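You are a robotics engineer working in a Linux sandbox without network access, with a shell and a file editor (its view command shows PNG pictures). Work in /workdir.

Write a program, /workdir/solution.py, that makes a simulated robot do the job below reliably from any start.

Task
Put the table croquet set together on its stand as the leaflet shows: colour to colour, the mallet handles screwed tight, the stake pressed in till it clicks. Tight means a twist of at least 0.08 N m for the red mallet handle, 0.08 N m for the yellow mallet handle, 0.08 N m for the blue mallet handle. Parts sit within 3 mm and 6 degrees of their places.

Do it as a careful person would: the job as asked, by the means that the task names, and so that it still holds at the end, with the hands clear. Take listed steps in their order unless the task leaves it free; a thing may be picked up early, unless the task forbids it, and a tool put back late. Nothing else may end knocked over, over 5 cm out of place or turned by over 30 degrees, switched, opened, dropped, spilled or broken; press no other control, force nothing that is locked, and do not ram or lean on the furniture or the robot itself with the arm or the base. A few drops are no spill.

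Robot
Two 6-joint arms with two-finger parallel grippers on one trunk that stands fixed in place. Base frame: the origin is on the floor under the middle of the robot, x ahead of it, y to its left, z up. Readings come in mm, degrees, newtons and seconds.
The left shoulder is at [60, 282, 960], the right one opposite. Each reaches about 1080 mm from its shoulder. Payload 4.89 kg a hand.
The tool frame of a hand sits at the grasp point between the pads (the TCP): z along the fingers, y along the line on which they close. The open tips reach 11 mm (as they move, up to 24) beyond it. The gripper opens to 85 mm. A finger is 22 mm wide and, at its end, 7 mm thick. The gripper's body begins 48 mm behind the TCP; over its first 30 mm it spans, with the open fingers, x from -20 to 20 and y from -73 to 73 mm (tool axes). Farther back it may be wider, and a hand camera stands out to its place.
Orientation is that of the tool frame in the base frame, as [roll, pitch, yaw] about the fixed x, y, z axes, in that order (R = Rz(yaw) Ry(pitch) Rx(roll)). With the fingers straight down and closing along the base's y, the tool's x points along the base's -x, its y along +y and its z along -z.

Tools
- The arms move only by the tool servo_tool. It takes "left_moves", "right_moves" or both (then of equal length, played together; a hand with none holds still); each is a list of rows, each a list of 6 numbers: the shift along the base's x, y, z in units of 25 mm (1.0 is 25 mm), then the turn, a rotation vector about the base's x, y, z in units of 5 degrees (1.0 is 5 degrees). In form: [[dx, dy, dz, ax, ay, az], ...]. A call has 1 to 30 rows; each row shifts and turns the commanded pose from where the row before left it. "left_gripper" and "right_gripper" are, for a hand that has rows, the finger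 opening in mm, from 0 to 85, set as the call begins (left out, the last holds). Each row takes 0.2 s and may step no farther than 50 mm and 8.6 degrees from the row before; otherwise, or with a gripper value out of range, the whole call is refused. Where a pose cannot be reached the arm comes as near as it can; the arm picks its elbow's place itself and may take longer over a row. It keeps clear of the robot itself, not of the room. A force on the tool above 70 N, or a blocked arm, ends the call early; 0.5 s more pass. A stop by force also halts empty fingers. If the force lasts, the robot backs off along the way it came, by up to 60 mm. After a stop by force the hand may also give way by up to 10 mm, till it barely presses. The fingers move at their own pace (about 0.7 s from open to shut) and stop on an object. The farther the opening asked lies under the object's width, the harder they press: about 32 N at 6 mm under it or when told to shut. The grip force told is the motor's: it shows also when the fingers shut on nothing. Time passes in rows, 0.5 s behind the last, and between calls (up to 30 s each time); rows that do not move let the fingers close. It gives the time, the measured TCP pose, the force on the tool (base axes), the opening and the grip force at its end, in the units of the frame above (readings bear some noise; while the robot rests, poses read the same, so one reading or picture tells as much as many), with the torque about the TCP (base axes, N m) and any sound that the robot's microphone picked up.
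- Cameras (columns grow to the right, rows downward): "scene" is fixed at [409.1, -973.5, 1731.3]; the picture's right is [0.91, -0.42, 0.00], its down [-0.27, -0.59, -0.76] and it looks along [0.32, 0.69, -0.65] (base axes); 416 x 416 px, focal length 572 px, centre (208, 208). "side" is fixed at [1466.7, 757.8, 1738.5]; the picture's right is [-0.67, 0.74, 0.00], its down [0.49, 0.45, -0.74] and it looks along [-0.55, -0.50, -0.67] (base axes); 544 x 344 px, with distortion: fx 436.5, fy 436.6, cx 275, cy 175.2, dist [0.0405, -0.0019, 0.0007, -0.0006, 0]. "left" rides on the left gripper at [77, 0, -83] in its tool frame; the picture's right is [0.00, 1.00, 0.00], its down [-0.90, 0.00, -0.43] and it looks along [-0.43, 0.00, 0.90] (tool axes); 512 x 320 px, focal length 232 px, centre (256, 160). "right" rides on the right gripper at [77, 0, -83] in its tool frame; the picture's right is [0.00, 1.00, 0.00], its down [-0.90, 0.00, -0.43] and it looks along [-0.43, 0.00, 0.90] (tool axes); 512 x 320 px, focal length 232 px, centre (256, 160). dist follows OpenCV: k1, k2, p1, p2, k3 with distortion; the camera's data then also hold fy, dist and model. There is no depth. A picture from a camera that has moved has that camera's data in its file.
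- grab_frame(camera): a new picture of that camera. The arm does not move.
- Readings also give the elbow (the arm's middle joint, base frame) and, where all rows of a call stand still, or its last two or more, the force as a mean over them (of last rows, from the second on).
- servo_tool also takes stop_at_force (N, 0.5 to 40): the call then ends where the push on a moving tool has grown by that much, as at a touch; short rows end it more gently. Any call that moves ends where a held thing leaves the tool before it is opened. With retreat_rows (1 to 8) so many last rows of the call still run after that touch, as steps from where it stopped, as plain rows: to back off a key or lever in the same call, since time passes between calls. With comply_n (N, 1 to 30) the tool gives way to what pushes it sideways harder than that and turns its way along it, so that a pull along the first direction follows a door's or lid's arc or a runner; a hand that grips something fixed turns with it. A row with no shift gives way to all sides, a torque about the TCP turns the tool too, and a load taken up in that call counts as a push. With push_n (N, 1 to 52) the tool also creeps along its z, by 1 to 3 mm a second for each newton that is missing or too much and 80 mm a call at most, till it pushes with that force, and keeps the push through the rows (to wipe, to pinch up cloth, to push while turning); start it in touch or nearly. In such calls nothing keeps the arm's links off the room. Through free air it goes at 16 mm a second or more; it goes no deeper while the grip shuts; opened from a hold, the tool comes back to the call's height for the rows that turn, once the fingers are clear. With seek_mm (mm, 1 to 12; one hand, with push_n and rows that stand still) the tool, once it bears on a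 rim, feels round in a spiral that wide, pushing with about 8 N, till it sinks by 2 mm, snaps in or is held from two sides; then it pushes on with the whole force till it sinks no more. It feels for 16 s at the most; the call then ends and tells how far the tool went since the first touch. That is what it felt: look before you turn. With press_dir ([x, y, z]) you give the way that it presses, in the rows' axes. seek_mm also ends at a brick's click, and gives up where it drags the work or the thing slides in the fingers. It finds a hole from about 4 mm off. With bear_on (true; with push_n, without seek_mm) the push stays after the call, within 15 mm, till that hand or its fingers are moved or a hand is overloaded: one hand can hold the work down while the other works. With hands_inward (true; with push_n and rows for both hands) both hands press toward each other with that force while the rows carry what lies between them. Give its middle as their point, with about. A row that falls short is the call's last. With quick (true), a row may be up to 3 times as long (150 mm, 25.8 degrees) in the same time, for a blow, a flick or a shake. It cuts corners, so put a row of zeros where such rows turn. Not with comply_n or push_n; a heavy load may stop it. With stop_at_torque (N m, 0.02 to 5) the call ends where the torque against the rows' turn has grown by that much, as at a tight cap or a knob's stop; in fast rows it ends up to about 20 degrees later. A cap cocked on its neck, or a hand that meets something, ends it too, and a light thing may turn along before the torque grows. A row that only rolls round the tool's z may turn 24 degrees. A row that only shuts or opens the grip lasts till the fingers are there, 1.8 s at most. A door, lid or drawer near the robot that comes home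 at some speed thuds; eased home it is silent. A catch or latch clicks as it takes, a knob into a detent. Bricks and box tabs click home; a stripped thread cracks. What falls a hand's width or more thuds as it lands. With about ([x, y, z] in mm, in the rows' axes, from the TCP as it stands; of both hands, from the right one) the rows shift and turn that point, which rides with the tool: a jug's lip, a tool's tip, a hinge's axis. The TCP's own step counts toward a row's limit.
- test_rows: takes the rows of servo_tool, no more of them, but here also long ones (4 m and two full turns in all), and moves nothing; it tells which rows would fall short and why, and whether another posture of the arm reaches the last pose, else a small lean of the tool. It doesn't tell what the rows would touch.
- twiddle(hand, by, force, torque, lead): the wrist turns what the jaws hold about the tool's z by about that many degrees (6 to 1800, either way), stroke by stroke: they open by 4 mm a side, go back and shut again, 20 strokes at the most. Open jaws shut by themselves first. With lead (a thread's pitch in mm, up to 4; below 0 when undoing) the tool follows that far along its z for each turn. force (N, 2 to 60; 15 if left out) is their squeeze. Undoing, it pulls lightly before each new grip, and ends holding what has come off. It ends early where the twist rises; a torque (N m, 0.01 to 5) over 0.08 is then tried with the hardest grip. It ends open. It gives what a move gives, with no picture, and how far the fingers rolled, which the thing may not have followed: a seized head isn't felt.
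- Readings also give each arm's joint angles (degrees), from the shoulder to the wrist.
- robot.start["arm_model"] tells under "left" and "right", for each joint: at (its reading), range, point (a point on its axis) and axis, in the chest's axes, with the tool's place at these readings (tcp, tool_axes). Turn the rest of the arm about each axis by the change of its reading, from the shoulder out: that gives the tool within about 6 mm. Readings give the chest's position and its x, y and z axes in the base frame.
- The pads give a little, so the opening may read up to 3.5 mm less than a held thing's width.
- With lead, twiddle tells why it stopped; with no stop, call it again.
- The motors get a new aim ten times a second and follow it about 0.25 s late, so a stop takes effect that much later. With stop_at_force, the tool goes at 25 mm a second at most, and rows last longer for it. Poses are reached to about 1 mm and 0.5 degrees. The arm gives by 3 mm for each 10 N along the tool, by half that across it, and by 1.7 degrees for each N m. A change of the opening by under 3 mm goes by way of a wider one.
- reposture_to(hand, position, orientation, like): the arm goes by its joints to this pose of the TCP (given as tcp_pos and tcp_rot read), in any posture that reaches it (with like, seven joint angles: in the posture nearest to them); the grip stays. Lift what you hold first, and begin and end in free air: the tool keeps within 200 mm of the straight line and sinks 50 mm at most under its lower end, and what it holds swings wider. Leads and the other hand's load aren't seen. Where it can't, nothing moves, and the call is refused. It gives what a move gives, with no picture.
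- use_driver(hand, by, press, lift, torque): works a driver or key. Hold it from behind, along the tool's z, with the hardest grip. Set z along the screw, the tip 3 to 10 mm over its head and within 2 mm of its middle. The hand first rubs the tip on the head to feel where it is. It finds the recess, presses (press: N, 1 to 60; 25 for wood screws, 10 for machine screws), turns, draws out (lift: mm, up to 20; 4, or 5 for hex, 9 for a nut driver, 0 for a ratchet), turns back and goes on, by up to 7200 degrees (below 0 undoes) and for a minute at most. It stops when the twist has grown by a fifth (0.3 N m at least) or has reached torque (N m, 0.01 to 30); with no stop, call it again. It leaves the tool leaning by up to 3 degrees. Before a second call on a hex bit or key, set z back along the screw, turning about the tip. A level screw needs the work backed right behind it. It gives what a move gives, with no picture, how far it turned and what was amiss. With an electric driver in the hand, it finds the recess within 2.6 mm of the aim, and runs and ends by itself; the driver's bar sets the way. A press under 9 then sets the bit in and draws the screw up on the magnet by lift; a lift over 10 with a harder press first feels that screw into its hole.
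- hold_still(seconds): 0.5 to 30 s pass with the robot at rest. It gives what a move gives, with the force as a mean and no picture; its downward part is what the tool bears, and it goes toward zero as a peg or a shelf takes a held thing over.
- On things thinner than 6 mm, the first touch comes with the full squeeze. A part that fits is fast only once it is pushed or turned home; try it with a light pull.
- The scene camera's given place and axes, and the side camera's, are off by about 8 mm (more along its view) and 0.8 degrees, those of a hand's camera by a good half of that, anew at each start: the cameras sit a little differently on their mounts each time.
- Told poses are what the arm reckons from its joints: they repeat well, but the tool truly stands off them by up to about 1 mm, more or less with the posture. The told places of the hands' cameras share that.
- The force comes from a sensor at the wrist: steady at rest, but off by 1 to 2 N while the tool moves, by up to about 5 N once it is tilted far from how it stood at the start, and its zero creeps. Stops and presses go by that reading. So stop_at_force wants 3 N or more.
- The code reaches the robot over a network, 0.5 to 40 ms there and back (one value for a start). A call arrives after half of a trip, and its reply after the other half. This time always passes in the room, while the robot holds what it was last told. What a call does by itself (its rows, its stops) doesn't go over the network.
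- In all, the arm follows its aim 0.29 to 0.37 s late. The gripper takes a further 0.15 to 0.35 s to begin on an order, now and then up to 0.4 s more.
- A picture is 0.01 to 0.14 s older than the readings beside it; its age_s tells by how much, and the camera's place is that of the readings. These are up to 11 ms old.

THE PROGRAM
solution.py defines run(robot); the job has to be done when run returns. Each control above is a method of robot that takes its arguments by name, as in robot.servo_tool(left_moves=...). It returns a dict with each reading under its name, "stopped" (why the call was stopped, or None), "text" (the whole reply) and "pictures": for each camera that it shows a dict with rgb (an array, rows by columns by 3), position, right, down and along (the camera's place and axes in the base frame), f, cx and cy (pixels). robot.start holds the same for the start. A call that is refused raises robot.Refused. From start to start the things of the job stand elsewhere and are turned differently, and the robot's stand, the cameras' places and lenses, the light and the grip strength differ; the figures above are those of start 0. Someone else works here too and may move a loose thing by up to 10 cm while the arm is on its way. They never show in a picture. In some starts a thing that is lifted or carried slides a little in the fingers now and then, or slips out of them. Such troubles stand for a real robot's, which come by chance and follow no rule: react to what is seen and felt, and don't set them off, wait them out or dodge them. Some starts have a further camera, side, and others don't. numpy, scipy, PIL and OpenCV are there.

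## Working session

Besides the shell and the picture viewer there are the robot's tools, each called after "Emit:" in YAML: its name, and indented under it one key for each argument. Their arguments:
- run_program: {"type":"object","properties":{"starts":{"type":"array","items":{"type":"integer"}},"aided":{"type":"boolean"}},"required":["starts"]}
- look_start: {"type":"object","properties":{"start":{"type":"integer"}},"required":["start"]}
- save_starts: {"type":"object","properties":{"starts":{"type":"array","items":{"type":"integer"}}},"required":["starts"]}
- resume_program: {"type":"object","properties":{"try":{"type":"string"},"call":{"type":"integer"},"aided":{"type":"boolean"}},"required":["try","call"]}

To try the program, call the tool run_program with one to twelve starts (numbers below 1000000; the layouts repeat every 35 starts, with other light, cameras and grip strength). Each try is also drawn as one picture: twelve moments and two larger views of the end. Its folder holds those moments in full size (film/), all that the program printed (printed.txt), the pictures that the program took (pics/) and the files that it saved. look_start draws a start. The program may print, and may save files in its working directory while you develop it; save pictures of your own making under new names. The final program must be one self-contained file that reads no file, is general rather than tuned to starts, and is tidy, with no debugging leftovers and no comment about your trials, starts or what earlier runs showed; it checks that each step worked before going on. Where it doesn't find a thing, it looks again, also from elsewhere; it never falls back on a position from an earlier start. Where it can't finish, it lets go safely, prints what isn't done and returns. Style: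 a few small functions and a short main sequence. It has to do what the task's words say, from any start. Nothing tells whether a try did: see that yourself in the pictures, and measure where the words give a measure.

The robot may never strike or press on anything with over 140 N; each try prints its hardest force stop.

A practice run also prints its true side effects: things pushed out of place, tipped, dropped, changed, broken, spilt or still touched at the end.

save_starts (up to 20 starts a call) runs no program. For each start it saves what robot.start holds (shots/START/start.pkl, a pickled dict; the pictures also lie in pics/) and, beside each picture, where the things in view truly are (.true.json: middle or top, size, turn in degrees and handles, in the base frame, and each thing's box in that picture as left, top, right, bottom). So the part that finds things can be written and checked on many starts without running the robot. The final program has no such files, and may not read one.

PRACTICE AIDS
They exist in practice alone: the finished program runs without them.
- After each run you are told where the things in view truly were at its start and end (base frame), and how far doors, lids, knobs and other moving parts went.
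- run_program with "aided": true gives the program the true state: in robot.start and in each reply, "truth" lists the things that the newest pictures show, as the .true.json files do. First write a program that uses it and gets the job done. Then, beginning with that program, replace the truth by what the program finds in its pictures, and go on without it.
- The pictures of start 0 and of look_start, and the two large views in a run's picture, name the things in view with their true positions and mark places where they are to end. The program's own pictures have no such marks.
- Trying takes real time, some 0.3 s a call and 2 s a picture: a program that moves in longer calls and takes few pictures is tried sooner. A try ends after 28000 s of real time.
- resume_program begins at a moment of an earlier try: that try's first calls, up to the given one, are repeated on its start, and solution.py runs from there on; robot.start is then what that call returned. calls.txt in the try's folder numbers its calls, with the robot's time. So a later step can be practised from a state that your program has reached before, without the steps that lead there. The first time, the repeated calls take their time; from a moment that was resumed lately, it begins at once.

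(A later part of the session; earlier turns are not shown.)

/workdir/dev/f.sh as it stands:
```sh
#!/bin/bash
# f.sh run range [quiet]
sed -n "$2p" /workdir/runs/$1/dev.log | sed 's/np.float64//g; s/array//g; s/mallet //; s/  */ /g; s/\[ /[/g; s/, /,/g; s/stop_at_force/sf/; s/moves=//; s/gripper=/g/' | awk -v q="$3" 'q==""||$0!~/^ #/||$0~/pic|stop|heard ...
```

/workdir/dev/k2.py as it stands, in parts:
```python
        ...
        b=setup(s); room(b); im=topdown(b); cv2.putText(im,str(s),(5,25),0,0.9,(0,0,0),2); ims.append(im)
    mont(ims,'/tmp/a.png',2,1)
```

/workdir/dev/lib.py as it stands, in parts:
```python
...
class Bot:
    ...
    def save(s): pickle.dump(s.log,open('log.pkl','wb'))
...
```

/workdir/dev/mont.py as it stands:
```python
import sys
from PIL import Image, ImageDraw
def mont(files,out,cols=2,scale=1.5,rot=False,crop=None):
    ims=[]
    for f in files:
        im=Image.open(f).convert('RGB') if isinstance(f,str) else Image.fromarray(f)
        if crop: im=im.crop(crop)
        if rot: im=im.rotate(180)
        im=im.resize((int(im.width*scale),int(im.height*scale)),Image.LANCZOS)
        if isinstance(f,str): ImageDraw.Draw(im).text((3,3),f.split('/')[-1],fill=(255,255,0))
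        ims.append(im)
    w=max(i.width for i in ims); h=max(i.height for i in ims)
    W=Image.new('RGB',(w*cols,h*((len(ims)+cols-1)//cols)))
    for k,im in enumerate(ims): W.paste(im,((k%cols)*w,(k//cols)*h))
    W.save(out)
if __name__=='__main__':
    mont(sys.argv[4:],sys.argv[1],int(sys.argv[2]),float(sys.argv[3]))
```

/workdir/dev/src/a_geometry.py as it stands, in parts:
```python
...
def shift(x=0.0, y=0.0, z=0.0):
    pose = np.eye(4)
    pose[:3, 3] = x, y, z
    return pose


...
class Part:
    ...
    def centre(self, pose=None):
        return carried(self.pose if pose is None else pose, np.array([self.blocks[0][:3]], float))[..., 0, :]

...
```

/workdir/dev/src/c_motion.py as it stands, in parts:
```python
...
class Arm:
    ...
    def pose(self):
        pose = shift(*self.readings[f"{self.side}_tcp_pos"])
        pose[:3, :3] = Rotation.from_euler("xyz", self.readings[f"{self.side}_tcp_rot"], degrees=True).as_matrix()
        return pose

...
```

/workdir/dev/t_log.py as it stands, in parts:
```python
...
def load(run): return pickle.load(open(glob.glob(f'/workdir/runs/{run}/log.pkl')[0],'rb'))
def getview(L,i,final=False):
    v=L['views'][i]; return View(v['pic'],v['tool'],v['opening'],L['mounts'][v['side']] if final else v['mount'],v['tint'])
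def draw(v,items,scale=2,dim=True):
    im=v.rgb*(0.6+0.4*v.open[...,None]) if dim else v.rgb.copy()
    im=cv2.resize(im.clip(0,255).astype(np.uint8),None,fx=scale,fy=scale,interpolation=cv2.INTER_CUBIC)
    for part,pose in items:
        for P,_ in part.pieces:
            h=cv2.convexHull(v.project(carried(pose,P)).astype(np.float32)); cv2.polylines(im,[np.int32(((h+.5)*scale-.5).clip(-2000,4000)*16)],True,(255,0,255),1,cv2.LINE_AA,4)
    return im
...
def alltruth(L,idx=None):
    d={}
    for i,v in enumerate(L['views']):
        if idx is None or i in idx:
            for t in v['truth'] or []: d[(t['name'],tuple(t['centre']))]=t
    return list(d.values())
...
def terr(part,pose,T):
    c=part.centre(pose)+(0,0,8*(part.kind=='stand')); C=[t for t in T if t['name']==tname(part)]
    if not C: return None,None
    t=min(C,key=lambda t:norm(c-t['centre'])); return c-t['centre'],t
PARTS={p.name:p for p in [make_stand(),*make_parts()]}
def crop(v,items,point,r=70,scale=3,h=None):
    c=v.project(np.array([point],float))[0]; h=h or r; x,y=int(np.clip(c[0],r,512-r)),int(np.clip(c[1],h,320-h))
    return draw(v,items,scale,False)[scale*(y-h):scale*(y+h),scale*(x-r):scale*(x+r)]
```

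```bash
cd /workdir/dev; cat > v1.py <<'E'
from t_log import *
from PIL import Image
L=load(sys.argv[1]); ims=[]
for i in map(int,sys.argv[2:]):
    v=getview(L,i); R=L['views'][i]
    items=[(PARTS[n],p) for n,p in R['poses'].items() if p is not None]
    im=draw(v,items if 0 else [],1,False); cv2.putText(im,str(i),(5,20),0,0.7,(255,255,255),2); ims.append(im)
while len(ims)%3: ims.append(0*ims[0])
Image.fromarray(np.vstack([np.hstack(ims[k:k+3]) for k in range(0,len(ims),3)])).save('/tmp/a.png')
E
python3 v1.py 023_start118 0 1 2 3 4 5; grep -n "pic" /workdir/runs/023_start118/dev.log | sed -n 1,40p | tr '\n' ' '; ls /workdir/runs/023_start118/ /workdir/runs/023_start118/film; python3 - <<'E'
import sys; sys.path.insert(0,'/workdir/dev')
from t_log import *
L=load('023_start118')
for t in alltruth(L,range(8)): print(t['name'],t['centre'],t['yaw'],t.get('tilt'))
E
```

```text
4:   #3 pic 0 left 6:   #5 pic 1 left 8:   #7 pic 2 left 11:   #10 pic 3 right 13:   #12 pic 4 right 15:   #14 pic 5 right 19:   #16 pic 6 left 21:   #18 pic 7 left 30:   #21 pic 8 right 32:   #23 pic 9 right 56:   #25 pic 10 left 64:   #32 pic 11 left 68:   #34 pic 12 left 74:   #38 pic 13 left 80:   #40 pic 14 left 87:   #46 pic 15 left 93:   #50 pic 16 left 99:   #54 pic 17 left 108:   #57 pic 18 left 110:   #59 pic 19 left 112:   #61 pic 20 left 114:   #63 pic 21 right 116:   #65 pic 22 right 118:   #67 pic 23 right 136:   #69 pic 24 left 143:   #72 pic 25 left 145:   #74 pic 26 left 147:   #76 pic 27 left 149:   #78 pic 28 right 151:   #80 pic 29 right 153:   #82 pic 30 right 173:   #84 pic 31 left 175:   #86 pic 32 left 177:   #88 pic 33 left 179:   #90 pic 34 right 181:   #92 pic 35 right 183:   #94 pic 36 right 203:   #96 pic 37 left 205:   #98 pic 38 left 207:   #100 pic 39 left /workdir/runs/023_start118/:
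calls.txt
dev.log
film
film.png
log.pkl
pics
printed.txt
solution.py

/workdir/runs/023_start118/film:
00_0s.png
01_28s.png
02_52s.png
03_102s.png
04_130s.png
05_185s.png
06_244s.png
07_306s.png
08_387s.png
09_630s.png
10_808s.png
11_951s.png
croquet stand [840.0, -14.0, 758.0] 6.0 0
red mallet head [786.0, 276.0, 758.0] -55.0 8
red croquet ball [623.0, 229.0, 756.0] 73.0 0
yellow mallet head [754.0, 202.0, 753.0] -172.0 0
yellow croquet ball [910.0, 211.0, 756.0] 22.0 0
blue mallet head [886.0, 500.0, 761.0] 167.0 0
blue croquet ball [599.0, 494.0, 756.0] -165.0 0
wire hoop [679.0, -185.0, 782.0] -90.0 2
wire hoop [754.0, -185.0, 782.0] -90.0 2
wire hoop [678.0, -295.0, 782.0] -90.0 2
wire hoop [754.0, -295.0, 782.0] -90.0 2
red mallet handle [865.0, -270.0, 849.0] -90.0 0
yellow mallet handle [865.0, -150.0, 849.0] -90.0 0
blue mallet handle [865.0, -210.0, 849.0] -90.0 0
striped stake [865.0, -330.0, 803.0] -90.0 0
croquet parts board [775.0, -240.0, 751.0] -90.0 0
croquet parts board [789.0, 418.0, 746.0] -92.0 0
```

View /tmp/a.png

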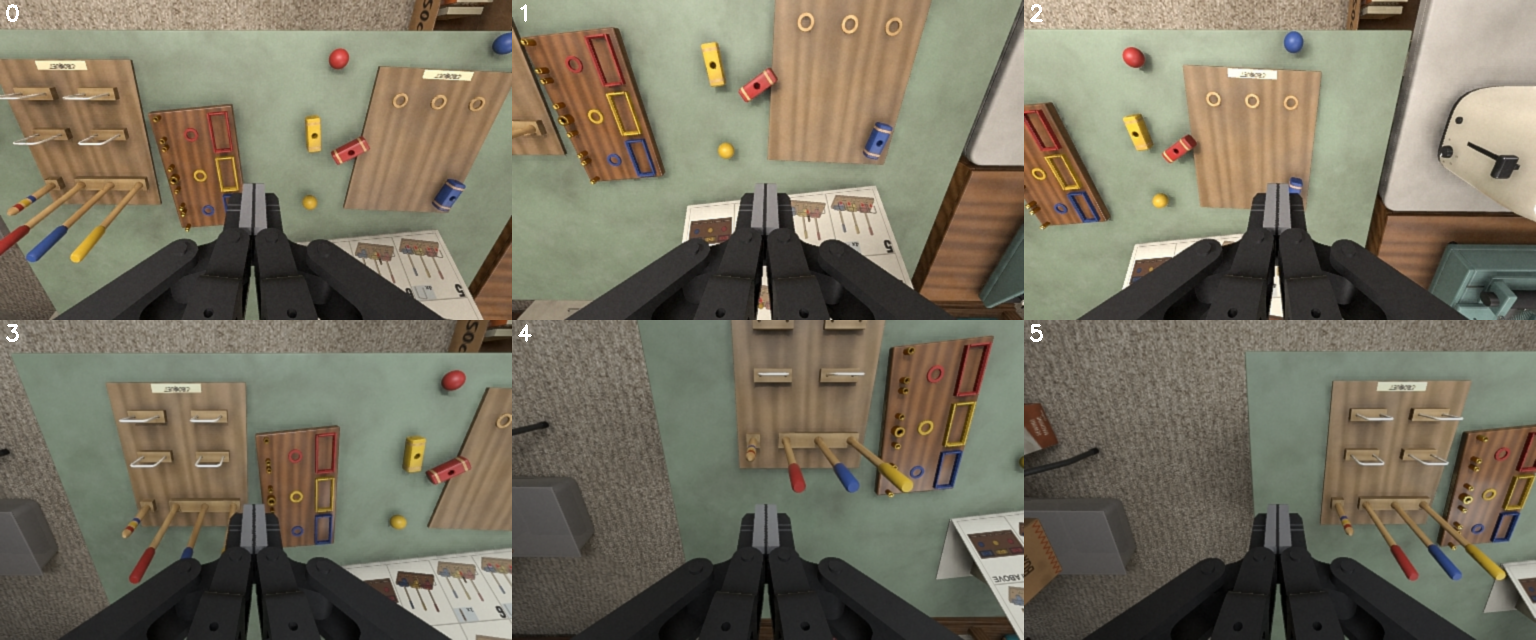

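```bash
cd /workdir/dev; W=220 ./f.sh 023_start154 115,176 | grep -v "^search \(red\|yellow\|hoop\|stake\|stand\)" ; grep -n "best_slide" /workdir/runs/023_start118/dev.log
```

```text
plan blue head left hold [0. -0. 24.] z [-0.0,0.0,-1.0] w 26 o 44 
 #64 t136 L3 -> [637.3,501.2,840.4] [175,19,150] F [-0.7,1.2,0.9] o 44.4
 #65 pic 19 left
see blue head [0.74] at [665. 493. 752.] err [3.3 -2.5 -8.6] tilt 0.0/13 dyaw -1.3 
plan blue head left hold [0. -0. 24.] z [-0.0,0.0,-1.0] w 26 o 44 
 #66 t138 L4 -> [665.3,493.3,846.4] [-180,0,151] F [-0.1,-0.3,0.1] o 44.4
 #67 pic 20 left
see blue head [0.62] at [663. 495. 757.] err [1. -0.5 -3.5] tilt 11.6/13 dyaw -0.8 
plan blue head left hold [0. -0. 24.] z [-0.0,0.0,-1.0] w 26 o 44 
 #68 t140 L3 -> [644.8,500.7,849.9] [178,11,151] F [-0.4,0.0,0.8] o 44.4
 #69 pic 21 left
see blue head [0.71] at [663. 496. 760.] err [0.6 -0.1 -1.5] tilt 14.0/13 dyaw -0.5 
 #70 t141 L3 -> [647.4,499.3,821.5] [176,13,151] F [-0.2,0.3,0.9] o 44.4
 #71 t144 L3 sf=6 -> [656.9,496.6,782.2] [176,13,152] F [-1.0,0.5,0.6] o 44.4
 #72 t145 L1 Lg0.0 -> [656.9,496.7,782.4] [176,13,152] F [-1.1,0.6,1.2] o 26.1
 #73 t147 L6 -> [656.7,496.6,827.4] [176,13,152] F [-0.7,1.4,0.1] o 0.0 stopped in row 6 (left hand): the held thing left the tool; the commanded pose is now the measured one
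FAILED it slipped out of the fingers
===== survey real 179
 #74 t152 L22 -> [666.8,84.3,1089.9] [180,0,-180] F [-0.2,0.3,0.3] o 0.0
 #75 pic 22 left
 #76 t155 L11 -> [785.9,285.8,1089.2] [-180,0,-180] F [-0.6,-0.5,0.4] o 0.0
 #77 pic 23 left
 #78 t158 L10 -> [666.7,465.6,1090.5] [-180,0,-180] F [0.3,0.2,0.3] o 0.0
 #79 pic 24 left
 #80 t162 R16 -> [665.7,-114.5,1089.3] [180,0,180] F [-0.2,0.1,0.1] o 0.0
 #81 pic 25 right
 #82 t165 R12 -> [806.4,-313.9,1090.4] [180,0,180] F [-0.3,0.6,0.3] o 0.0
 #83 pic 26 right
 #84 t168 R10 -> [665.5,-464.0,1090.5] [-180,0,180] F [0.5,0.8,0.7] o 0.0
 #85 pic 27 right
search blue head [0.34,0.25,0.27,0.7,0.28,0.25] [661. 493. 759.] tilt 12 
search blue handle [0.2,0.87,0.26,0.17,0.19,0.18] [916. -165. 849.] tilt 0 
search blue ball [0.95,0.93,0.94,0.95,0.93,0.12] [962. 489. 762.] tilt 0 
===== install blue head real 220
plan blue head left hold [0. -0. 24.] z [-0.0,0.0,-1.0] w 26 o 44 
 #86 t179 L12 Lg44.0 -> [641.4,488.2,851.1] [173,10,155] F [-1.4,1.1,0.8] o 44.4
 #87 pic 28 left
see blue head [0.67] at [668. 489. 752.] err [6.9 -1.5 -7.9] tilt 20.0/13 dyaw -3.1 
plan blue head left hold [0. -0. 24.] z [-0.0,0.0,-1.0] w 26 o 44 
 #88 t181 L3 -> [636.7,497.3,840.4] [175,20,152] F [-0.7,0.3,0.7] o 44.4
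 #89 pic 29 left
see blue head [0.76] at [665. 490. 752.] err [3.8 -1.2 -8. ] tilt 0.0/13 dyaw -1.6 
plan blue head left hold [0. -0. 24.] z [-0.0,0.0,-1.0] w 26 o 44 
 #90 t183 L4 -> [664.7,489.8,846.1] [180,0,153] F [-1.3,0.3,0.3] o 44.4
 #91 pic 30 left
see blue head [0.66] at [662. 491. 757.] err [0.9 0.4 -3.2] tilt 11.5/13 dyaw -1.4 
plan blue head left hold [0. -0. 24.] z [-0.0,0.0,-1.0] w 26 o 44 
 #92 t184 L3 -> [643.7,497.1,849.1] [178,11,154] F [-0.2,0.2,0.1] o 44.4
 #93 pic 31 left
see blue head [0.62] at [663. 490. 754.] err [2.1 -0.8 -5.6] tilt 0.0/13 dyaw -2.3 
FAILED the pictures of it disagree

309:best_slide (array([-105.,   15.,    0.]), array([0., 0., 0.])) 
```

```bash
cd /workdir/dev; cat > v2.py <<'E'
from t_log import *
from PIL import Image
L=load(sys.argv[1]); name=sys.argv[2]; ims=[]; idx=list(map(int,sys.argv[3:]))
for i in idx:
    v=getview(L,i); R=L['views'][min(i+1,len(L['views'])-1)]; p=[x for n,x in PARTS.items() if name in n.replace('mallet ','')][0]; pose=R['poses'][p.name]
    if pose is None: pose=L['views'][i]['poses'][p.name]
    a=crop(v,[],p.centre(pose),64,3); b=crop(v,[(p,pose)],p.centre(pose),64,3); cv2.putText(a,str(i),(5,20),0,0.7,(255,255,255),2); ims.append(np.vstack([a,b]))
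Image.fromarray(np.hstack(ims)).save('/tmp/a.png')
E
python3 v2.py 023_start154 "blue head" 19 21 28 30; grep -h "Lg0.0\|gripper=0.0" /workdir/runs/02[23]*/dev.log | grep -o "o [0-9.]*$" | sort -n -k2 | uniq -c | tr '\n' ' '
```

```text
     60 o 0.0       2 o 14.0       2 o 14.1       3 o 15.6      11 o 16.0       7 o 16.1      11 o 25.9      11 o 26.0       6 o 26.1       1 o 26.4       1 o 28.0       3 o 31.4       9 o 31.5       9 o 31.6       6 o 31.7       8 o 35.5       2 o 35.6      10 o 45.1      16 o 45.2       2 o 45.5       2 o 65.9       2 o 66.0       2 o 66.1 
```

View /tmp/a.png

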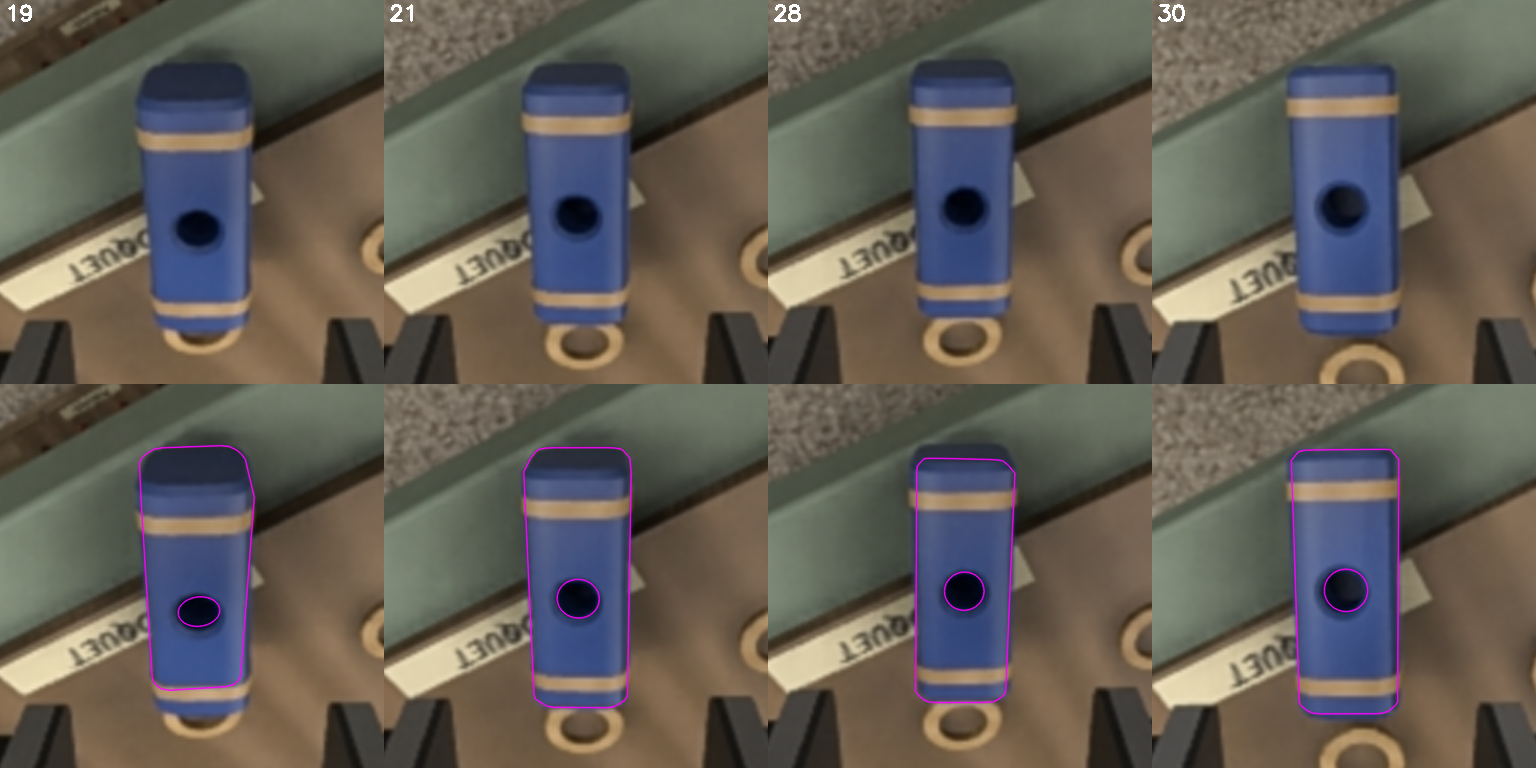

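```bash
cd /workdir/dev; W=230 ./f.sh 023_start116 575,700 | grep -v "^search \(red\|yellow\|blue\|stake\|stand\)" | grep -v "1089\|1090\|1091" 
```

```text
 #353 t987 R3 -> [806.6,59.4,851.2] [180,0,-134] F [-0.5,-0.3,-0.2] o 45.2
 #354 pic 95 right
see_load [0.63] at [807. 59. 816.] err [-0.4 -1.7 -0.3] tilt 0.3/2 dyaw 0.1 hold [0.2 -0.2 69.5] 
see stand [0.86] at [800. -15. 758.] err [0.2 -2.3 -0.3] dyaw 0.3 
 #355 t989 R6 sf=12 -> [806.8,59.9,842.6] [-180,-1,-134] F [-0.4,-0.3,-0.3] o 45.2 stopped in row 6 (right hand): the force on the tool changed by as much as was asked; the commanded pose now lies on the row's line,as far along as
 #356 t990 R2 -> [805.5,59.4,851.6] [-180,-1,-134] F [-0.7,-0.3,-0.5] o 45.2
 #357 t991 R2 -> [805.9,59.6,874.2] [180,0,-133] F [-0.3,-0.7,-0.5] o 45.2
 #358 pic 96 right
see_load [0.73] at [806. 59. 839.] err [0.1 -1.6 0.5] tilt 0.3/1 dyaw -0.8 hold [0.4 0.1 68.7] 
see stand [0.92] at [800. -15. 758.] err [0.2 -2.2 -0.3] dyaw 0.1 
 #359 t992 R3 -> [806.9,59.3,849.9] [-180,-1,-133] F [-1.0,0.0,0.2] o 45.2
 #360 t994 R2 -> [805.8,59.0,851.0] [-180,0,-133] F [-1.3,-0.8,-0.1] o 45.2
 #361 t995 R2 -> [806.5,60.1,850.0] [-180,0,-133] F [-0.9,-0.7,0.3] o 45.2
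 #362 pic 97 right
see_load [0.66] at [807. 60. 815.] err [-0.3 -2.1 0.4] tilt 0.2/1 dyaw -1.0 hold [0.4 -0.1 68.6] 
see stand [0.89] at [800. -15. 758.] err [0.2 -2.4 -0.3] dyaw 0.3 
 #363 t996 R2 -> [806.1,59.4,850.4] [-180,-1,-133] F [-0.7,-0.2,-0.3] o 45.2
 #364 t997 R2 -> [805.3,58.1,850.2] [180,0,-133] F [-0.9,-0.5,0.4] o 45.2
 #365 t999 R6 sf=12 -> [804.7,58.6,832.8] [-180,0,-133] F [1.7,1.4,1.3] o 45.2
 #366 t1001 R1 Rg49.0 -> [803.9,58.0,832.1] [-180,0,-133] F [-0.5,-0.1,-0.1] o 48.8
 #367 t1002 R5 -> [804.5,58.1,902.0] [-180,0,-133] F [-1.4,-0.6,0.2] o 48.8
 #369 t1016 L21 -> [807.1,59.8,913.9] [-180,0,136] F [0.5,0.6,-0.1] o 24.6
 #370 pic 98 left
see stand [0.86] at [799. -13. 758.] err [-1.1 -0.4 -0.3] dyaw 0.2 
in_seat hoop 3 [0.73] [-0.2 -0.2 0.1] lean 5.3 at [803. 59. 794.] err [-0.7 -1.2 -0.5] tilt 5.2/6 dyaw 0.2 
 #371 t1020 L5 sf=4 -> [805.3,61.1,844.1] [-180,0,136] F [0.4,0.3,-0.2] o 24.2
 #372 t1022 L8 -> [813.9,70.3,843.3] [-180,0,136] F [0.0,0.2,-0.4] o 24.6
 #373 t1024 L6 -> [804.8,60.8,843.8] [180,0,137] F [0.3,0.6,-0.4] o 24.6
 #374 t1026 L5 -> [805.4,61.3,914.0] [-180,0,136] F [0.5,0.4,-0.3] o 24.6
 #375 pic 99 left
see stand [0.89] at [799. -13. 758.] err [-1. -0.4 -0.3] dyaw 0.3 
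in_seat hoop 3 [0.79] [-0. -0.1 0. ] lean -1.3 at [806. 62. 794.] err [-1.3 -0.3 -0.4] tilt 1.4/1 dyaw 0.3 
===== install hoop 4 real 1425
plan hoop 4 left hold [0. 0. 79.] z [-0.0,-0.0,-1.0] w 45 o 63 
 #376 t1032 L26 Lg63.0 -> [579.7,600.5,896.6] [-180,0,-179] F [0.4,0.3,-0.1] o 63.2
 #377 pic 100 left
search hoop 4 [0.11,0.15,0.15,0.09,0.12,0.14] [709. 351. 746.] tilt 90 
see TROUBLE the hoop is not where it was [0.02,0.11,0.15,0.15,0.09,0.12,0.14]
FAILED the hoop is not where it was
===== survey real 1432
 #378 t1034 L1 Lg0.0 -> [579.6,600.7,896.6] [-180,0,-179] F [0.2,0.2,-0.3] o 0.0
 #380 pic 101 left
 #382 pic 102 left
 #384 pic 103 left
 #387 pic 104 right
 #389 pic 105 right
 #391 pic 106 right
search hoop 4 [0.69,0.49,0.51,0.02,0.4,0.2] [727. -238. 782.] tilt 0 
===== install hoop 4 real 1468
plan hoop 4 right hold [0. 0. 79.] z [-0.0,-0.0,-1.0] w 45 o 63 
 #392 t1063 R13 Rg63.0 -> [726.7,-237.2,896.3] [-180,0,-180] F [-0.6,-0.4,0.4] o 63.6
 #393 pic 107 right
see hoop 4 [0.68] at [727. -238. 782.] err [-1. -2.5 0. ] tilt 0.0/3 dyaw 0.2 
 #394 t1065 R3 -> [727.2,-238.6,867.1] [180,0,-180] F [-1.3,-0.8,0.3] o 63.6
 #395 t1067 R4 sf=6 -> [727.1,-238.6,826.7] [180,0,-180] F [-0.9,0.2,0.0] o 63.6
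 #396 t1070 R1 Rg0.0 -> [727.1,-238.5,827.0] [180,0,-180] F [-0.7,-0.2,0.6] o 45.2
 #397 t1072 R6 -> [727.1,-238.3,871.3] [180,0,-180] F [-1.4,-0.8,-0.4] o 45.2
 #398 t1087 R30 -> [727.0,107.7,931.4] [174,3,88] F [-0.7,-0.3,0.4] o 45.2
 #400 pic 108 right
see_load [0.45] at [763. 101. 840.] err [1.3 -0. 0.5] tilt 0.2/2 dyaw -1.6 hold [0.2 -0.7 78.4] 
see stand [0.75] at [800. -16. 758.] err [0.2 -2.9 0. ] dyaw -0.1 
 #402 pic 109 right
see_load [0.59] at [766. 99. 816.] err [1.8 0. 1.2] tilt 0.3/3 dyaw -1.1 hold [0.1 -0.6 78.2] 
see stand [0.79] at [800. -16. 758.] err [-0.1 -2.9 0. ] dyaw -0.0 
 #403 t1092 R2 -> [765.2,99.2,860.5] [-180,0,47] F [-1.1,-0.7,0.5] o 45.2
 #404 t1094 R6 sf=12 -> [765.6,100.2,854.5] [180,0,47] F [-0.6,0.5,1.4] o 45.2 stopped in row 6 (right hand): the force on the tool changed by as much as was asked; the commanded pose now lies on the row's line,as far along as the
 #405 t1095 R2 -> [764.8,98.7,860.0] [180,0,47] F [-0.6,0.2,-0.5] o 45.2
 #406 t1096 R2 -> [765.5,99.2,883.0] [180,0,47] F [-1.0,-0.4,-0.8] o 45.2
 #407 pic 110 right
see_load [0.39] at [765. 98. 839.] err [1.9 1.1 0.8] tilt 0.4/4 dyaw -1.4 hold [0.2 -1. 78.2] 
see stand [0.79] at [800. -16. 758.] err [0.2 -3.1 0. ] dyaw 0.0 
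 #408 t1098 R3 -> [765.5,99.2,860.4] [-180,0,48] F [-0.3,-0.4,0.2] o 45.2
 #409 pic 111 right
see_load [0.55] at [765. 99. 816.] err [1.7 0.7 0.1] tilt 0.4/4 dyaw -2.1 hold [0. -0.9 78.3] 
see stand [0.78] at [800. -16. 758.] err [-0.4 -3.1 0. ] dyaw -0.0 
 #410 t1099 R2 -> [763.3,98.8,860.6] [-180,0,48] F [-0.8,-0.3,0.5] o 45.2
 #411 t1100 R2 -> [763.6,97.8,859.5] [180,0,48] F [-1.4,-0.7,0.7] o 45.2
 #412 t1102 R2 -> [763.7,97.5,860.5] [-180,-1,48] F [-1.0,-0.2,0.0] o 45.2
 #413 t1104 R6 sf=12 -> [763.8,97.9,842.6] [-180,0,48] F [-0.6,-0.5,-0.2] o 45.2
 #414 t1105 R1 Rg49.0 -> [763.8,97.9,842.7] [-180,0,48] F [-1.0,-0.6,0.2] o 48.8
 #415 t1107 R5 -> [763.9,97.9,912.6] [-180,0,48] F [-1.3,-0.4,0.3] o 48.8
 #416 t1108 R1 Rg24.0 -> [763.9,97.9,912.5] [-180,0,48] F [-1.0,-0.6,0.1] o 23.8
 #417 t1112 R14 -> [763.6,99.1,913.9] [-180,0,136] F [-0.9,-0.5,0.0] o 23.8
 #418 pic 112 right
see stand [0.82] at [800. -15. 758.] err [0.4 -2.3 0. ] dyaw 0.1 
in_seat hoop 4 [0.06] [0. -0. -0.] lean -0.6 at [765. 100. 794.] err [-40.7 37.6 -0. ] tilt 0.6/0 dyaw 0.1 
FAILED it does not sit in its place
===== survey real 1545
 #421 pic 113 left
 #423 pic 114 left
 #425 pic 115 left
 #428 pic 116 right
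 #430 pic 117 right
 #432 pic 118 right
search hoop 4 [0.55,0.92,0.4,0.33,0.31,0.19] [792. 211. 743.] tilt 90 
===== install hoop 4 real 1586
plan TROUBLE no grip both takes and places it []
FAILED no grip both takes and places it
===== survey real 1586
 #434 pic 119 left
```

```bash
cd /workdir/dev; cat > v3.py <<'E'
from t_log import *
from PIL import Image
L=load(sys.argv[1]); ims=[]; idx=list(map(int,sys.argv[2:]))
for i in idx:
    v=getview(L,i); R=L['views'][min(i+1,len(L['views'])-1)]; p=PARTS[L['views'][i]['load'][0]]; pose=v.tool@inv((R['load'] or L['views'][i]['load'])[1])
    a=crop(v,[],p.centre(pose),64,4,56); b=crop(v,[(p,pose)],p.centre(pose),64,4,56); cv2.putText(a,str(i),(5,20),0,0.7,(255,255,255),2); ims.append(np.vstack([a,b]))
Image.fromarray(np.hstack(ims)).save('/tmp/a.png')
E
python3 v3.py 023_start116 97 108 111
```

```text
(no output)
```

View /tmp/a.png

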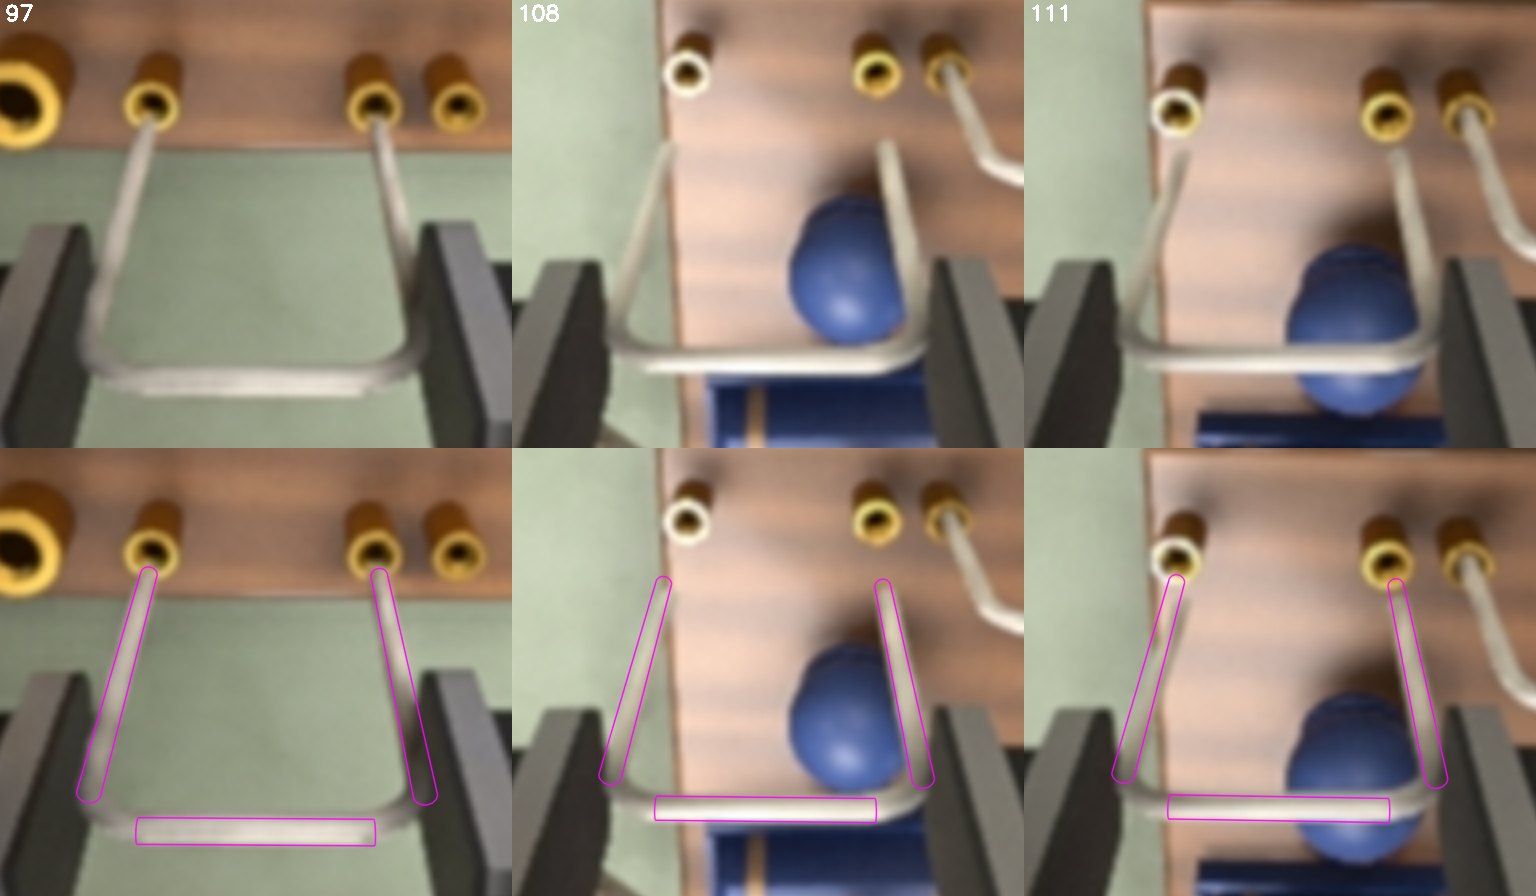

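```bash
cd /workdir/dev; W=250 ./f.sh 023_start114 484,530 | grep -v "^search \(red\|yellow\|blue\|stake\|stand\)" | grep -v "1089\|1090\|1091" ; grep -l "left the tool" /workdir/runs/*/dev.log /workdir/runs/*/printed.txt /workdir/runs/*/calls.txt 2>/dev/null
```

```text
 #310 t783 R5 -> [731.7,197.0,879.8] [-180,-16,0] F [0.2,1.5,0.3] o 44.8
 #311 pic 76 right
see_load [0.28] at [738. 197. 839.] err [1.4 -1.2 -0.7] tilt 0.8/1 dyaw -5.8 hold [0.3 6.2 74.6] 
see stand [0.84] at [681. 92. 759.] err [1. -0.8 0.7] dyaw 0.3 
 #312 t785 R3 -> [732.2,197.8,857.9] [180,-15,-2] F [0.5,1.1,0.2] o 44.8
 #313 t786 R2 -> [732.2,197.7,857.9] [-180,-15,-3] F [0.0,0.9,0.6] o 44.8
 #314 t787 R2 -> [731.9,197.8,856.8] [-179,-16,-3] F [0.8,0.9,0.5] o 44.8
 #315 pic 77 right
see_load [0.42] at [739. 198. 816.] err [1.7 -1.5 -0.6] tilt 0.7/1 dyaw -4.6 hold [0.3 6.3 74.5] 
see stand [0.9] at [681. 92. 759.] err [0.7 -1.1 0.7] dyaw 0.3 
 #316 t788 R2 -> [730.9,197.6,857.6] [-180,-15,-4] F [0.7,1.0,-0.1] o 44.8
 #317 t790 R6 sf=12 -> [731.5,197.6,848.8] [-179,-15,-4] F [0.6,0.8,0.6] o 44.8 stopped in row 6 (right hand): the force on the tool changed by as much as was asked; the commanded pose now lies on the row's line,as far along as the tool got
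 #318 t791 R2 -> [731.2,197.3,857.1] [-179,-15,-4] F [0.3,0.8,-0.3] o 44.8
 #319 t792 R2 -> [730.7,198.1,880.3] [-179,-16,-4] F [0.7,0.7,-0.2] o 44.8
 #320 pic 78 right
see_load [0.36] at [737. 198. 840.] err [2.7 -1. -1.2] tilt 0.1/4 dyaw -5.9 hold [0.2 6. 74.5] 
see stand [0.87] at [681. 92. 759.] err [0.6 -0.9 0.7] dyaw 0.3 
 #321 t793 R3 -> [731.6,197.3,857.6] [-179,-16,-4] F [0.9,1.0,0.5] o 44.8
 #322 pic 79 right
see_load [0.4] at [738. 197. 817.] err [1.9 -1. -0.8] tilt 0.4/3 dyaw -4.0 hold [0.3 6.1 74.5] 
see stand [0.87] at [681. 92. 759.] err [0.6 -1.1 0.7] dyaw 0.3 
 #323 t794 R2 -> [731.4,197.9,857.2] [-179,-16,-5] F [0.1,0.7,0.5] o 44.8
 #324 t796 R2 -> [729.5,197.6,857.6] [-179,-16,-6] F [0.8,0.6,0.6] o 44.8
 #325 t797 R6 sf=12 -> [729.6,198.5,848.6] [-179,-16,-5] F [0.5,0.7,0.5] o 44.8 stopped in row 6 (right hand): the force on the tool changed by as much as was asked; the commanded pose now lies on the row's line,as far along as the tool got
 #326 t798 R2 -> [730.2,197.3,858.0] [-179,-16,-5] F [0.9,1.2,-0.2] o 44.8
 #327 t799 R2 -> [730.8,197.7,879.8] [-179,-16,-5] F [0.6,0.5,-0.1] o 44.8
 #328 pic 80 right
see_load [0.29] at [737. 197. 839.] err [3.2 -0.5 -1.7] tilt 0.1/5 dyaw -4.7 hold [0.3 6.4 74.5] 
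see stand [0.83] at [681. 92. 759.] err [0.8 -1.1 0.7] dyaw 0.3 
 #329 t801 R3 -> [731.4,197.7,857.7] [-179,-16,-6] F [0.5,1.0,0.3] o 44.8
 #330 pic 81 right
see_load [0.38] at [738. 197. 817.] err [2.9 -0.5 -1.9] tilt 0.3/5 dyaw -3.1 hold [0.2 6.4 74.6] 
see stand [0.85] at [681. 92. 759.] err [0.8 -1. 0.7] dyaw 0.3 
 #331 t802 R2 -> [731.2,197.9,857.6] [-179,-16,-7] F [0.8,0.7,0.3] o 44.8
 #332 t803 R2 -> [733.3,197.2,857.7] [-179,-17,-8] F [0.3,1.1,0.6] o 44.8
 #333 t804 R2 -> [732.3,197.9,857.6] [-179,-16,-7] F [1.0,1.0,0.4] o 44.8
 #334 t805 R2 -> [733.3,198.1,857.4] [-179,-17,-7] F [0.8,0.5,-0.3] o 44.8
 #335 t807 R6 sf=12 -> [733.6,197.5,848.0] [-178,-17,-7] F [0.7,0.6,0.9] o 44.8 stopped in row 6 (right hand): the force on the tool changed by as much as was asked; the commanded pose now lies on the row's line,as far along as the tool got
 #336 t808 R2 -> [732.6,197.1,857.7] [-178,-16,-7] F [0.7,0.7,-0.2] o 44.8
FAILED it did not go in
===== survey real 1165
 #337 t815 R30 -> [703.1,43.8,968.7] [179,-1,-176] F [0.8,0.6,-0.7] o 44.8
FAILED it slipped out of the fingers
===== survey real 1181

/workdir/runs/021_start41/dev.log
/workdir/runs/023_start114/dev.log
/workdir/runs/023_start154/dev.log
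/workdir/runs/009_start6/printed.txt
```

```bash
cd /workdir/dev; python3 v3.py 023_start114 76 77 80; W=250 ./f.sh 023_start114 470,484; W=250 ./f.sh 023_start114 524,527; grep "^ *#33[78] " /workdir/runs/023_start114/dev.log; grep -n "33[6-9]" /workdir/runs/023_start114/calls.txt | cut -c1-300
```

```text
 #301 t763 R5 -> [737.4,116.3,912.2] [-180,15,-90] F [0.3,0.2,-0.9] o 23.9
 #302 pic 74 right
see stand [0.79] at [681. 91. 759.] err [1.2 -1.5 0.7] dyaw 0.3 
in_seat hoop 3 [0.73] [0. 0.1 0. ] lean -3.0 at [740. 139. 795.] err [1.2 -1.1 1. ] tilt 2.6/3 dyaw 0.2 
===== install hoop 4 real 1099
plan hoop 4 right hold [0. 5.4 74.3] z [-0.0,-0.26,-0.97] w 45 o 63 
 #303 t767 R16 Rg63.0 -> [696.0,-240.3,889.1] [180,-15,178] F [0.5,0.5,-0.9] o 63.3
 #304 pic 75 right
see hoop 4 [0.63] at [672. -238. 782.] err [-0.8 -0.8 0. ] tilt 0.0/2 dyaw -0.1 
 #305 t769 R3 -> [687.8,-238.6,861.3] [-180,-15,178] F [0.7,0.1,-0.1] o 63.3
 #306 t771 R4 sf=6 -> [678.0,-238.2,822.5] [180,-15,178] F [0.6,0.1,-0.2] o 63.3
 #307 t773 R1 Rg0.0 -> [678.0,-238.2,822.6] [180,-15,178] F [0.4,0.3,-0.1] o 45.2
 #308 t775 R6 -> [677.9,-238.2,867.6] [180,-15,178] F [0.2,0.6,-1.4] o 45.2
 #309 t782 R30 -> [726.4,200.7,955.6] [180,-17,-2] F [0.5,1.0,0.1] o 44.8
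 #310 t783 R5 -> [731.7,197.0,879.8] [-180,-16,0] F [0.2,1.5,0.3] o 44.8

===== survey real 1165
 #337 t815 R30 -> [703.1,43.8,968.7] [179,-1,-176] F [0.8,0.6,-0.7] o 44.8
 #338 t820 R23 -> [660.8,-459.8,1090.1] [180,0,180] F [0.6,0.7,-0.4] o 0.0 heard: thud stopped in row 23 (right hand): the held thing left the tool; the commanded pose is now the measured one
FAILED it slipped out of the fingers

   #337 t815  Rmoves=30 -> [703.1, 43.8, 968.7] [179, -1, -176] F [0.8, 0.6, -0.7] o 44.8
   #338 t820  Rmoves=23 -> [660.8, -459.8, 1090.1] [180, 0, 180] F [0.6, 0.7, -0.4] o 0.0 heard: thud stopped in row 23 (right hand): the held thing left the tool; the commanded pose is now the measured one
336:336 807.9 s servo_tool
337:337 814.8 s servo_tool
338:338 820.3 s servo_tool
339:339 821.7 s servo_tool
```

View /tmp/a.png

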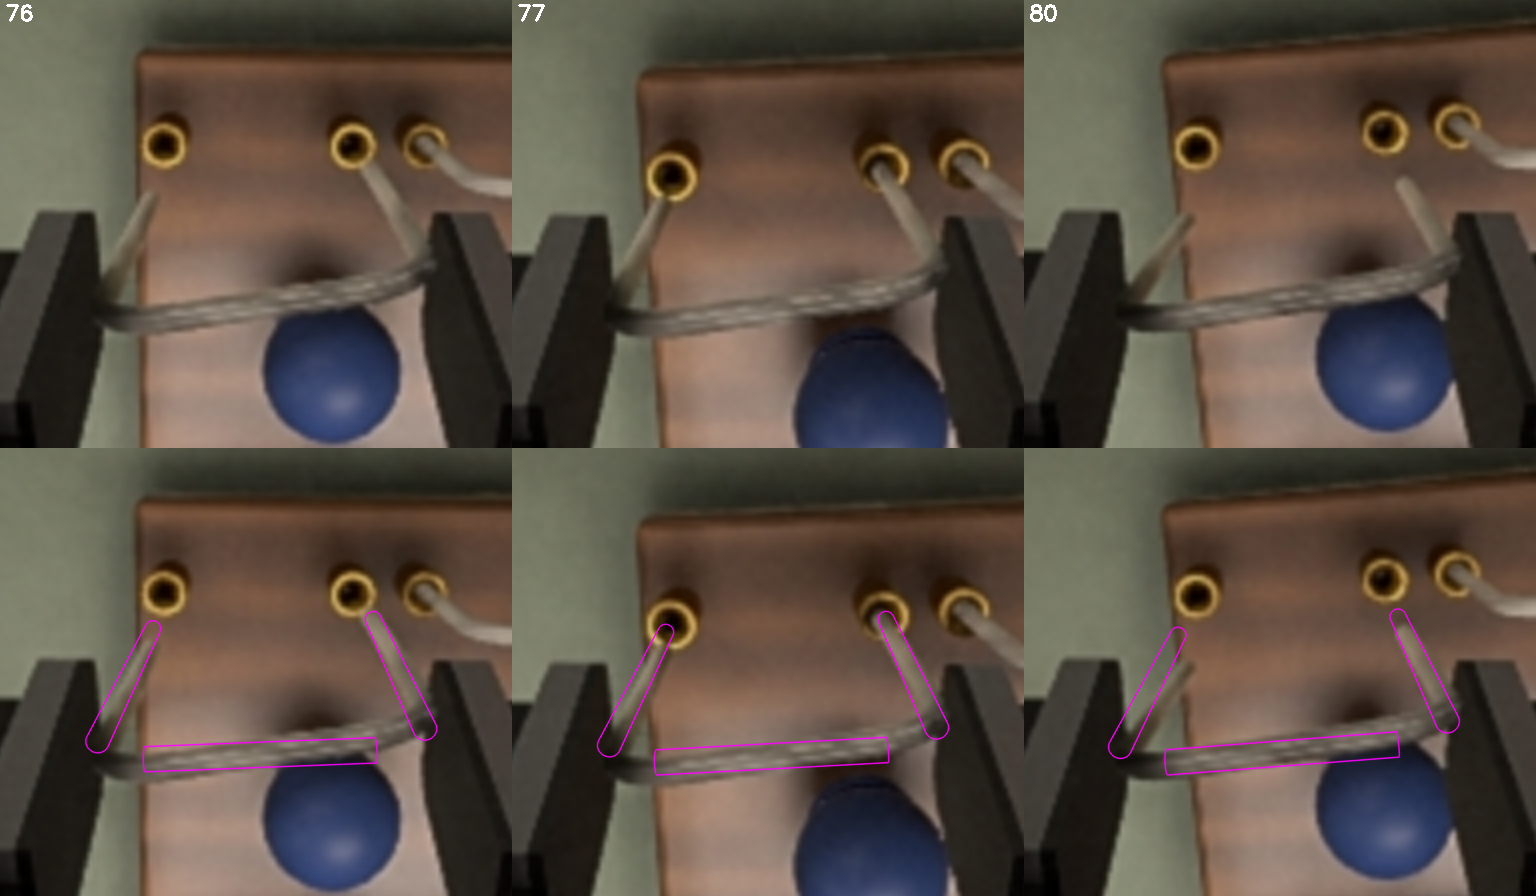

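```bash
cd /workdir/dev; cat > h1.py <<'E'
from t_log import *
import os
for run in sorted(os.path.basename(os.path.dirname(f)) for f in glob.glob('/workdir/runs/02[1-9]*/log.pkl')):
    L=load(run); V=L['views']; out=[]
    for i in range(1,len(V)):
        if V[i]['load'] and not V[i-1]['load'] and V[i]['truth']:
            name,hold=V[i]['load']; p=PARTS[name]; pose=V[i]['tool']@inv(hold)
            e,t=terr(p,pose,V[i]['truth']); 
            e0,t0=terr(p,V[i]['poses'][name],V[i-1]['truth'])
            if e is None or e0 is None: continue
            loc=-V[i]['tool'][:3,:3].T@e
            dy=(t['yaw']-np.degrees(np.arctan2(pose[1,0],pose[0,0]))+90)%180-90
            flag=norm(loc)>3.2 or (p.kind!='ball' and t['tilt']>3) or (p.kind in('head','hoop') and abs(dy)>2.5)
            if flag: out.append(f"   {name} pic {i} shift(tool) {loc} tilt {t0['tilt']}->{t['tilt']}"+(f" dyaw {dy:.0f}" if p.kind in('head','hoop') else ''))
            else: out.append(None)
    print(run,len(out),'picks'); [print(o) for o in out if o]
E
python3 h1.py; grep -B6 "left the tool" /workdir/runs/021_start41/dev.log | cut -c1-220; grep -B4 "left the tool" /workdir/runs/009_start6/printed.txt | cut -c1-200
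```

```text
021_start41 19 picks
   red mallet head pic 23 shift(tool) [ 2.1 -0.2 -2.9] tilt 0->4 dyaw 0
   red mallet head pic 34 shift(tool) [-4.4  0.4  5.7] tilt 0->17 dyaw 0
   yellow mallet head pic 99 shift(tool) [-0.1  0.   1.4] tilt 0->4 dyaw -1
   blue mallet head pic 110 shift(tool) [-0.5 -0.2 -2.7] tilt 0->9 dyaw 0
   hoop 1 pic 249 shift(tool) [-2.2 -0.  -0.8] tilt 3->1 dyaw 8
   hoop 1 pic 255 shift(tool) [ 0.9 -0.6 -3.5] tilt 3->2 dyaw 6
   hoop 1 pic 260 shift(tool) [-0.4 -0.  -3.6] tilt 3->3 dyaw 5
022_start105 14 picks
022_start108 14 picks
   blue mallet head pic 28 shift(tool) [-0.9  0.4  0.5] tilt 0->4 dyaw -0
022_start119 6 picks
   blue ball pic 50 shift(tool) [ 1.   0.8 -3. ] tilt 0->1
022_start128 6 picks
   blue mallet head pic 41 shift(tool) [-1.2  0.6  0.6] tilt 0->7 dyaw -0
023_start112 14 picks
   red mallet head pic 17 shift(tool) [ 1.4  2.1 -2.9] tilt 10->3 dyaw -0
023_start114 13 picks
   yellow mallet head pic 18 shift(tool) [-0.1 -0.7  0. ] tilt 17->5 dyaw -0
   hoop 3 pic 71 shift(tool) [-1.2  0.8 -0.8] tilt 2->3 dyaw -10
   hoop 4 pic 76 shift(tool) [-0.6 -1.  -1. ] tilt 2->1 dyaw 8
023_start116 13 picks
023_start118 13 picks
   blue mallet head pic 45 shift(tool) [-0.2 -0.9  0.4] tilt 0->4 dyaw 1
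   hoop 3 pic 99 shift(tool) [-3.4 -0.1 -0.6] tilt 2->2 dyaw 0
   hoop 4 pic 103 shift(tool) [-3.4 -0.1  0.4] tilt 2->2 dyaw -0
023_start154 2 picks
   yellow mallet head pic 15 shift(tool) [ 1.7  0.  -1. ] tilt 0->4 dyaw 0
023_start163 14 picks
   red ball pic 23 shift(tool) [ 0.5 -0.2 -4.3] tilt 0->0
see_part yellow mallet head [0.79] at [736.  -13.  781.7] err [-6.  -2.   8.7] tilt 11.0/0 dyaw 0.7 
   #218 t540  Rmoves=2 -> [752.4, -5.9, 871.1] [-179, -11, -160] F [-0.9, 0.0, 0.3] o 84.3
   #219 pic 82 right
see_part yellow mallet head [0.75] at [735.4 -13.2 785.8] err [-6.6 -2.2 12.8] tilt 13.9/0 dyaw -0.9 
   #220 t541  Rmoves=3 -> [748.3, -6.0, 844.8] [-177, -14, -162] F [-1.3, 0.7, 0.9] o 84.3
   #221 t544  Rmoves=3 stop_at_force=6 -> [739.3, -10.6, 806.6] [-177, -14, -163] F [-0.8, 0.7, 0.7] o 84.3
   #222 t547  Rmoves=1 Rgripper=0.0 -> [738.9, -7.9, 811.7] [-178, -13, -162] F [-1.4, 0.4, 1.7] o 0.0 stopped in row 1 (right hand): the held thing left the tool; the commanded pose is now the measured one
--
see_load [0.79, 0.78, 0.77, 0.75, 0.77, 0.67] at [614.5  37.1 817.1] err [-0.5  0.1 -1.9] tilt 1.3/2 dyaw -2.4 hold [ 0.3 -2.4 69.8] 
see_stand [0.48] at [700.1 -48.8 758. ] err [ 0.1 -0.8  0. ] tilt 0.0/0 dyaw -0.2 
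   #707 t1800  Rmoves=2 -> [613.5, 35.3, 851.9] [179, 0, -171] F [-0.7, 1.1, 0.8] o 45.0
   #708 t1802  Rmoves=5 stop_at_force=4 -> [613.6, 35.5, 842.6] [179, 0, -171] F [-0.9, 1.0, 1.0] o 45.0 stopped in row 5 (right hand): the force on the tool changed by as much as was asked; the commanded pose now lies o
   #709 t1803  Rmoves=3 -> [613.7, 35.2, 875.4] [179, 0, -171] F [-0.6, 1.2, 0.8] o 45.0
FAILED hoop 1 it did not go in
   #710 t1808  Rmoves=24 -> [654.8, -410.4, 1069.1] [180, 0, -179] F [-0.4, 1.8, 0.7] o 0.0 heard: thud stopped in row 23 (right hand): the held thing left the tool; the commanded pose is now the measured one
r grip0 -> [864.6, -370.5, 934.6] F [0.4, 0.8, 0.7] M [-0.13, 0.06, 0.02] o 15.9 36.4 t 56.9 []
r [ 865. -370. 1015.] -> [865.1, -370.1, 1014.3] F [0.5, -0.4, -0.7] M [0.04, 0.05, -0.02] o 15.9 37.1 t 57.9 []
r [ 700. -200. 1015.] -> [700.0, -200.5, 1013.9] F [0.2, 0.1, -0.3] M [-0.04, 0.03, -0.01] o 15.9 36.9 t 59.6 []
r [ 640.   60. 1050.] -> [639.8, 59.6, 1049.3] F [0.5, 0.0, -0.5] M [-0.01, 0.05, 0.0] o 0.0 17.2 t 61.7 []
l [660. 260. 900.] -> [603.4, 346.5, 995.9] F [-0.8, -0.5, -0.5] M [0.06, -0.11, 0.02] o 78.1 0.0 t 62.6 ['stopped in row 3 (right hand): the held thing left the tool; the commanded pose is now the me
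```

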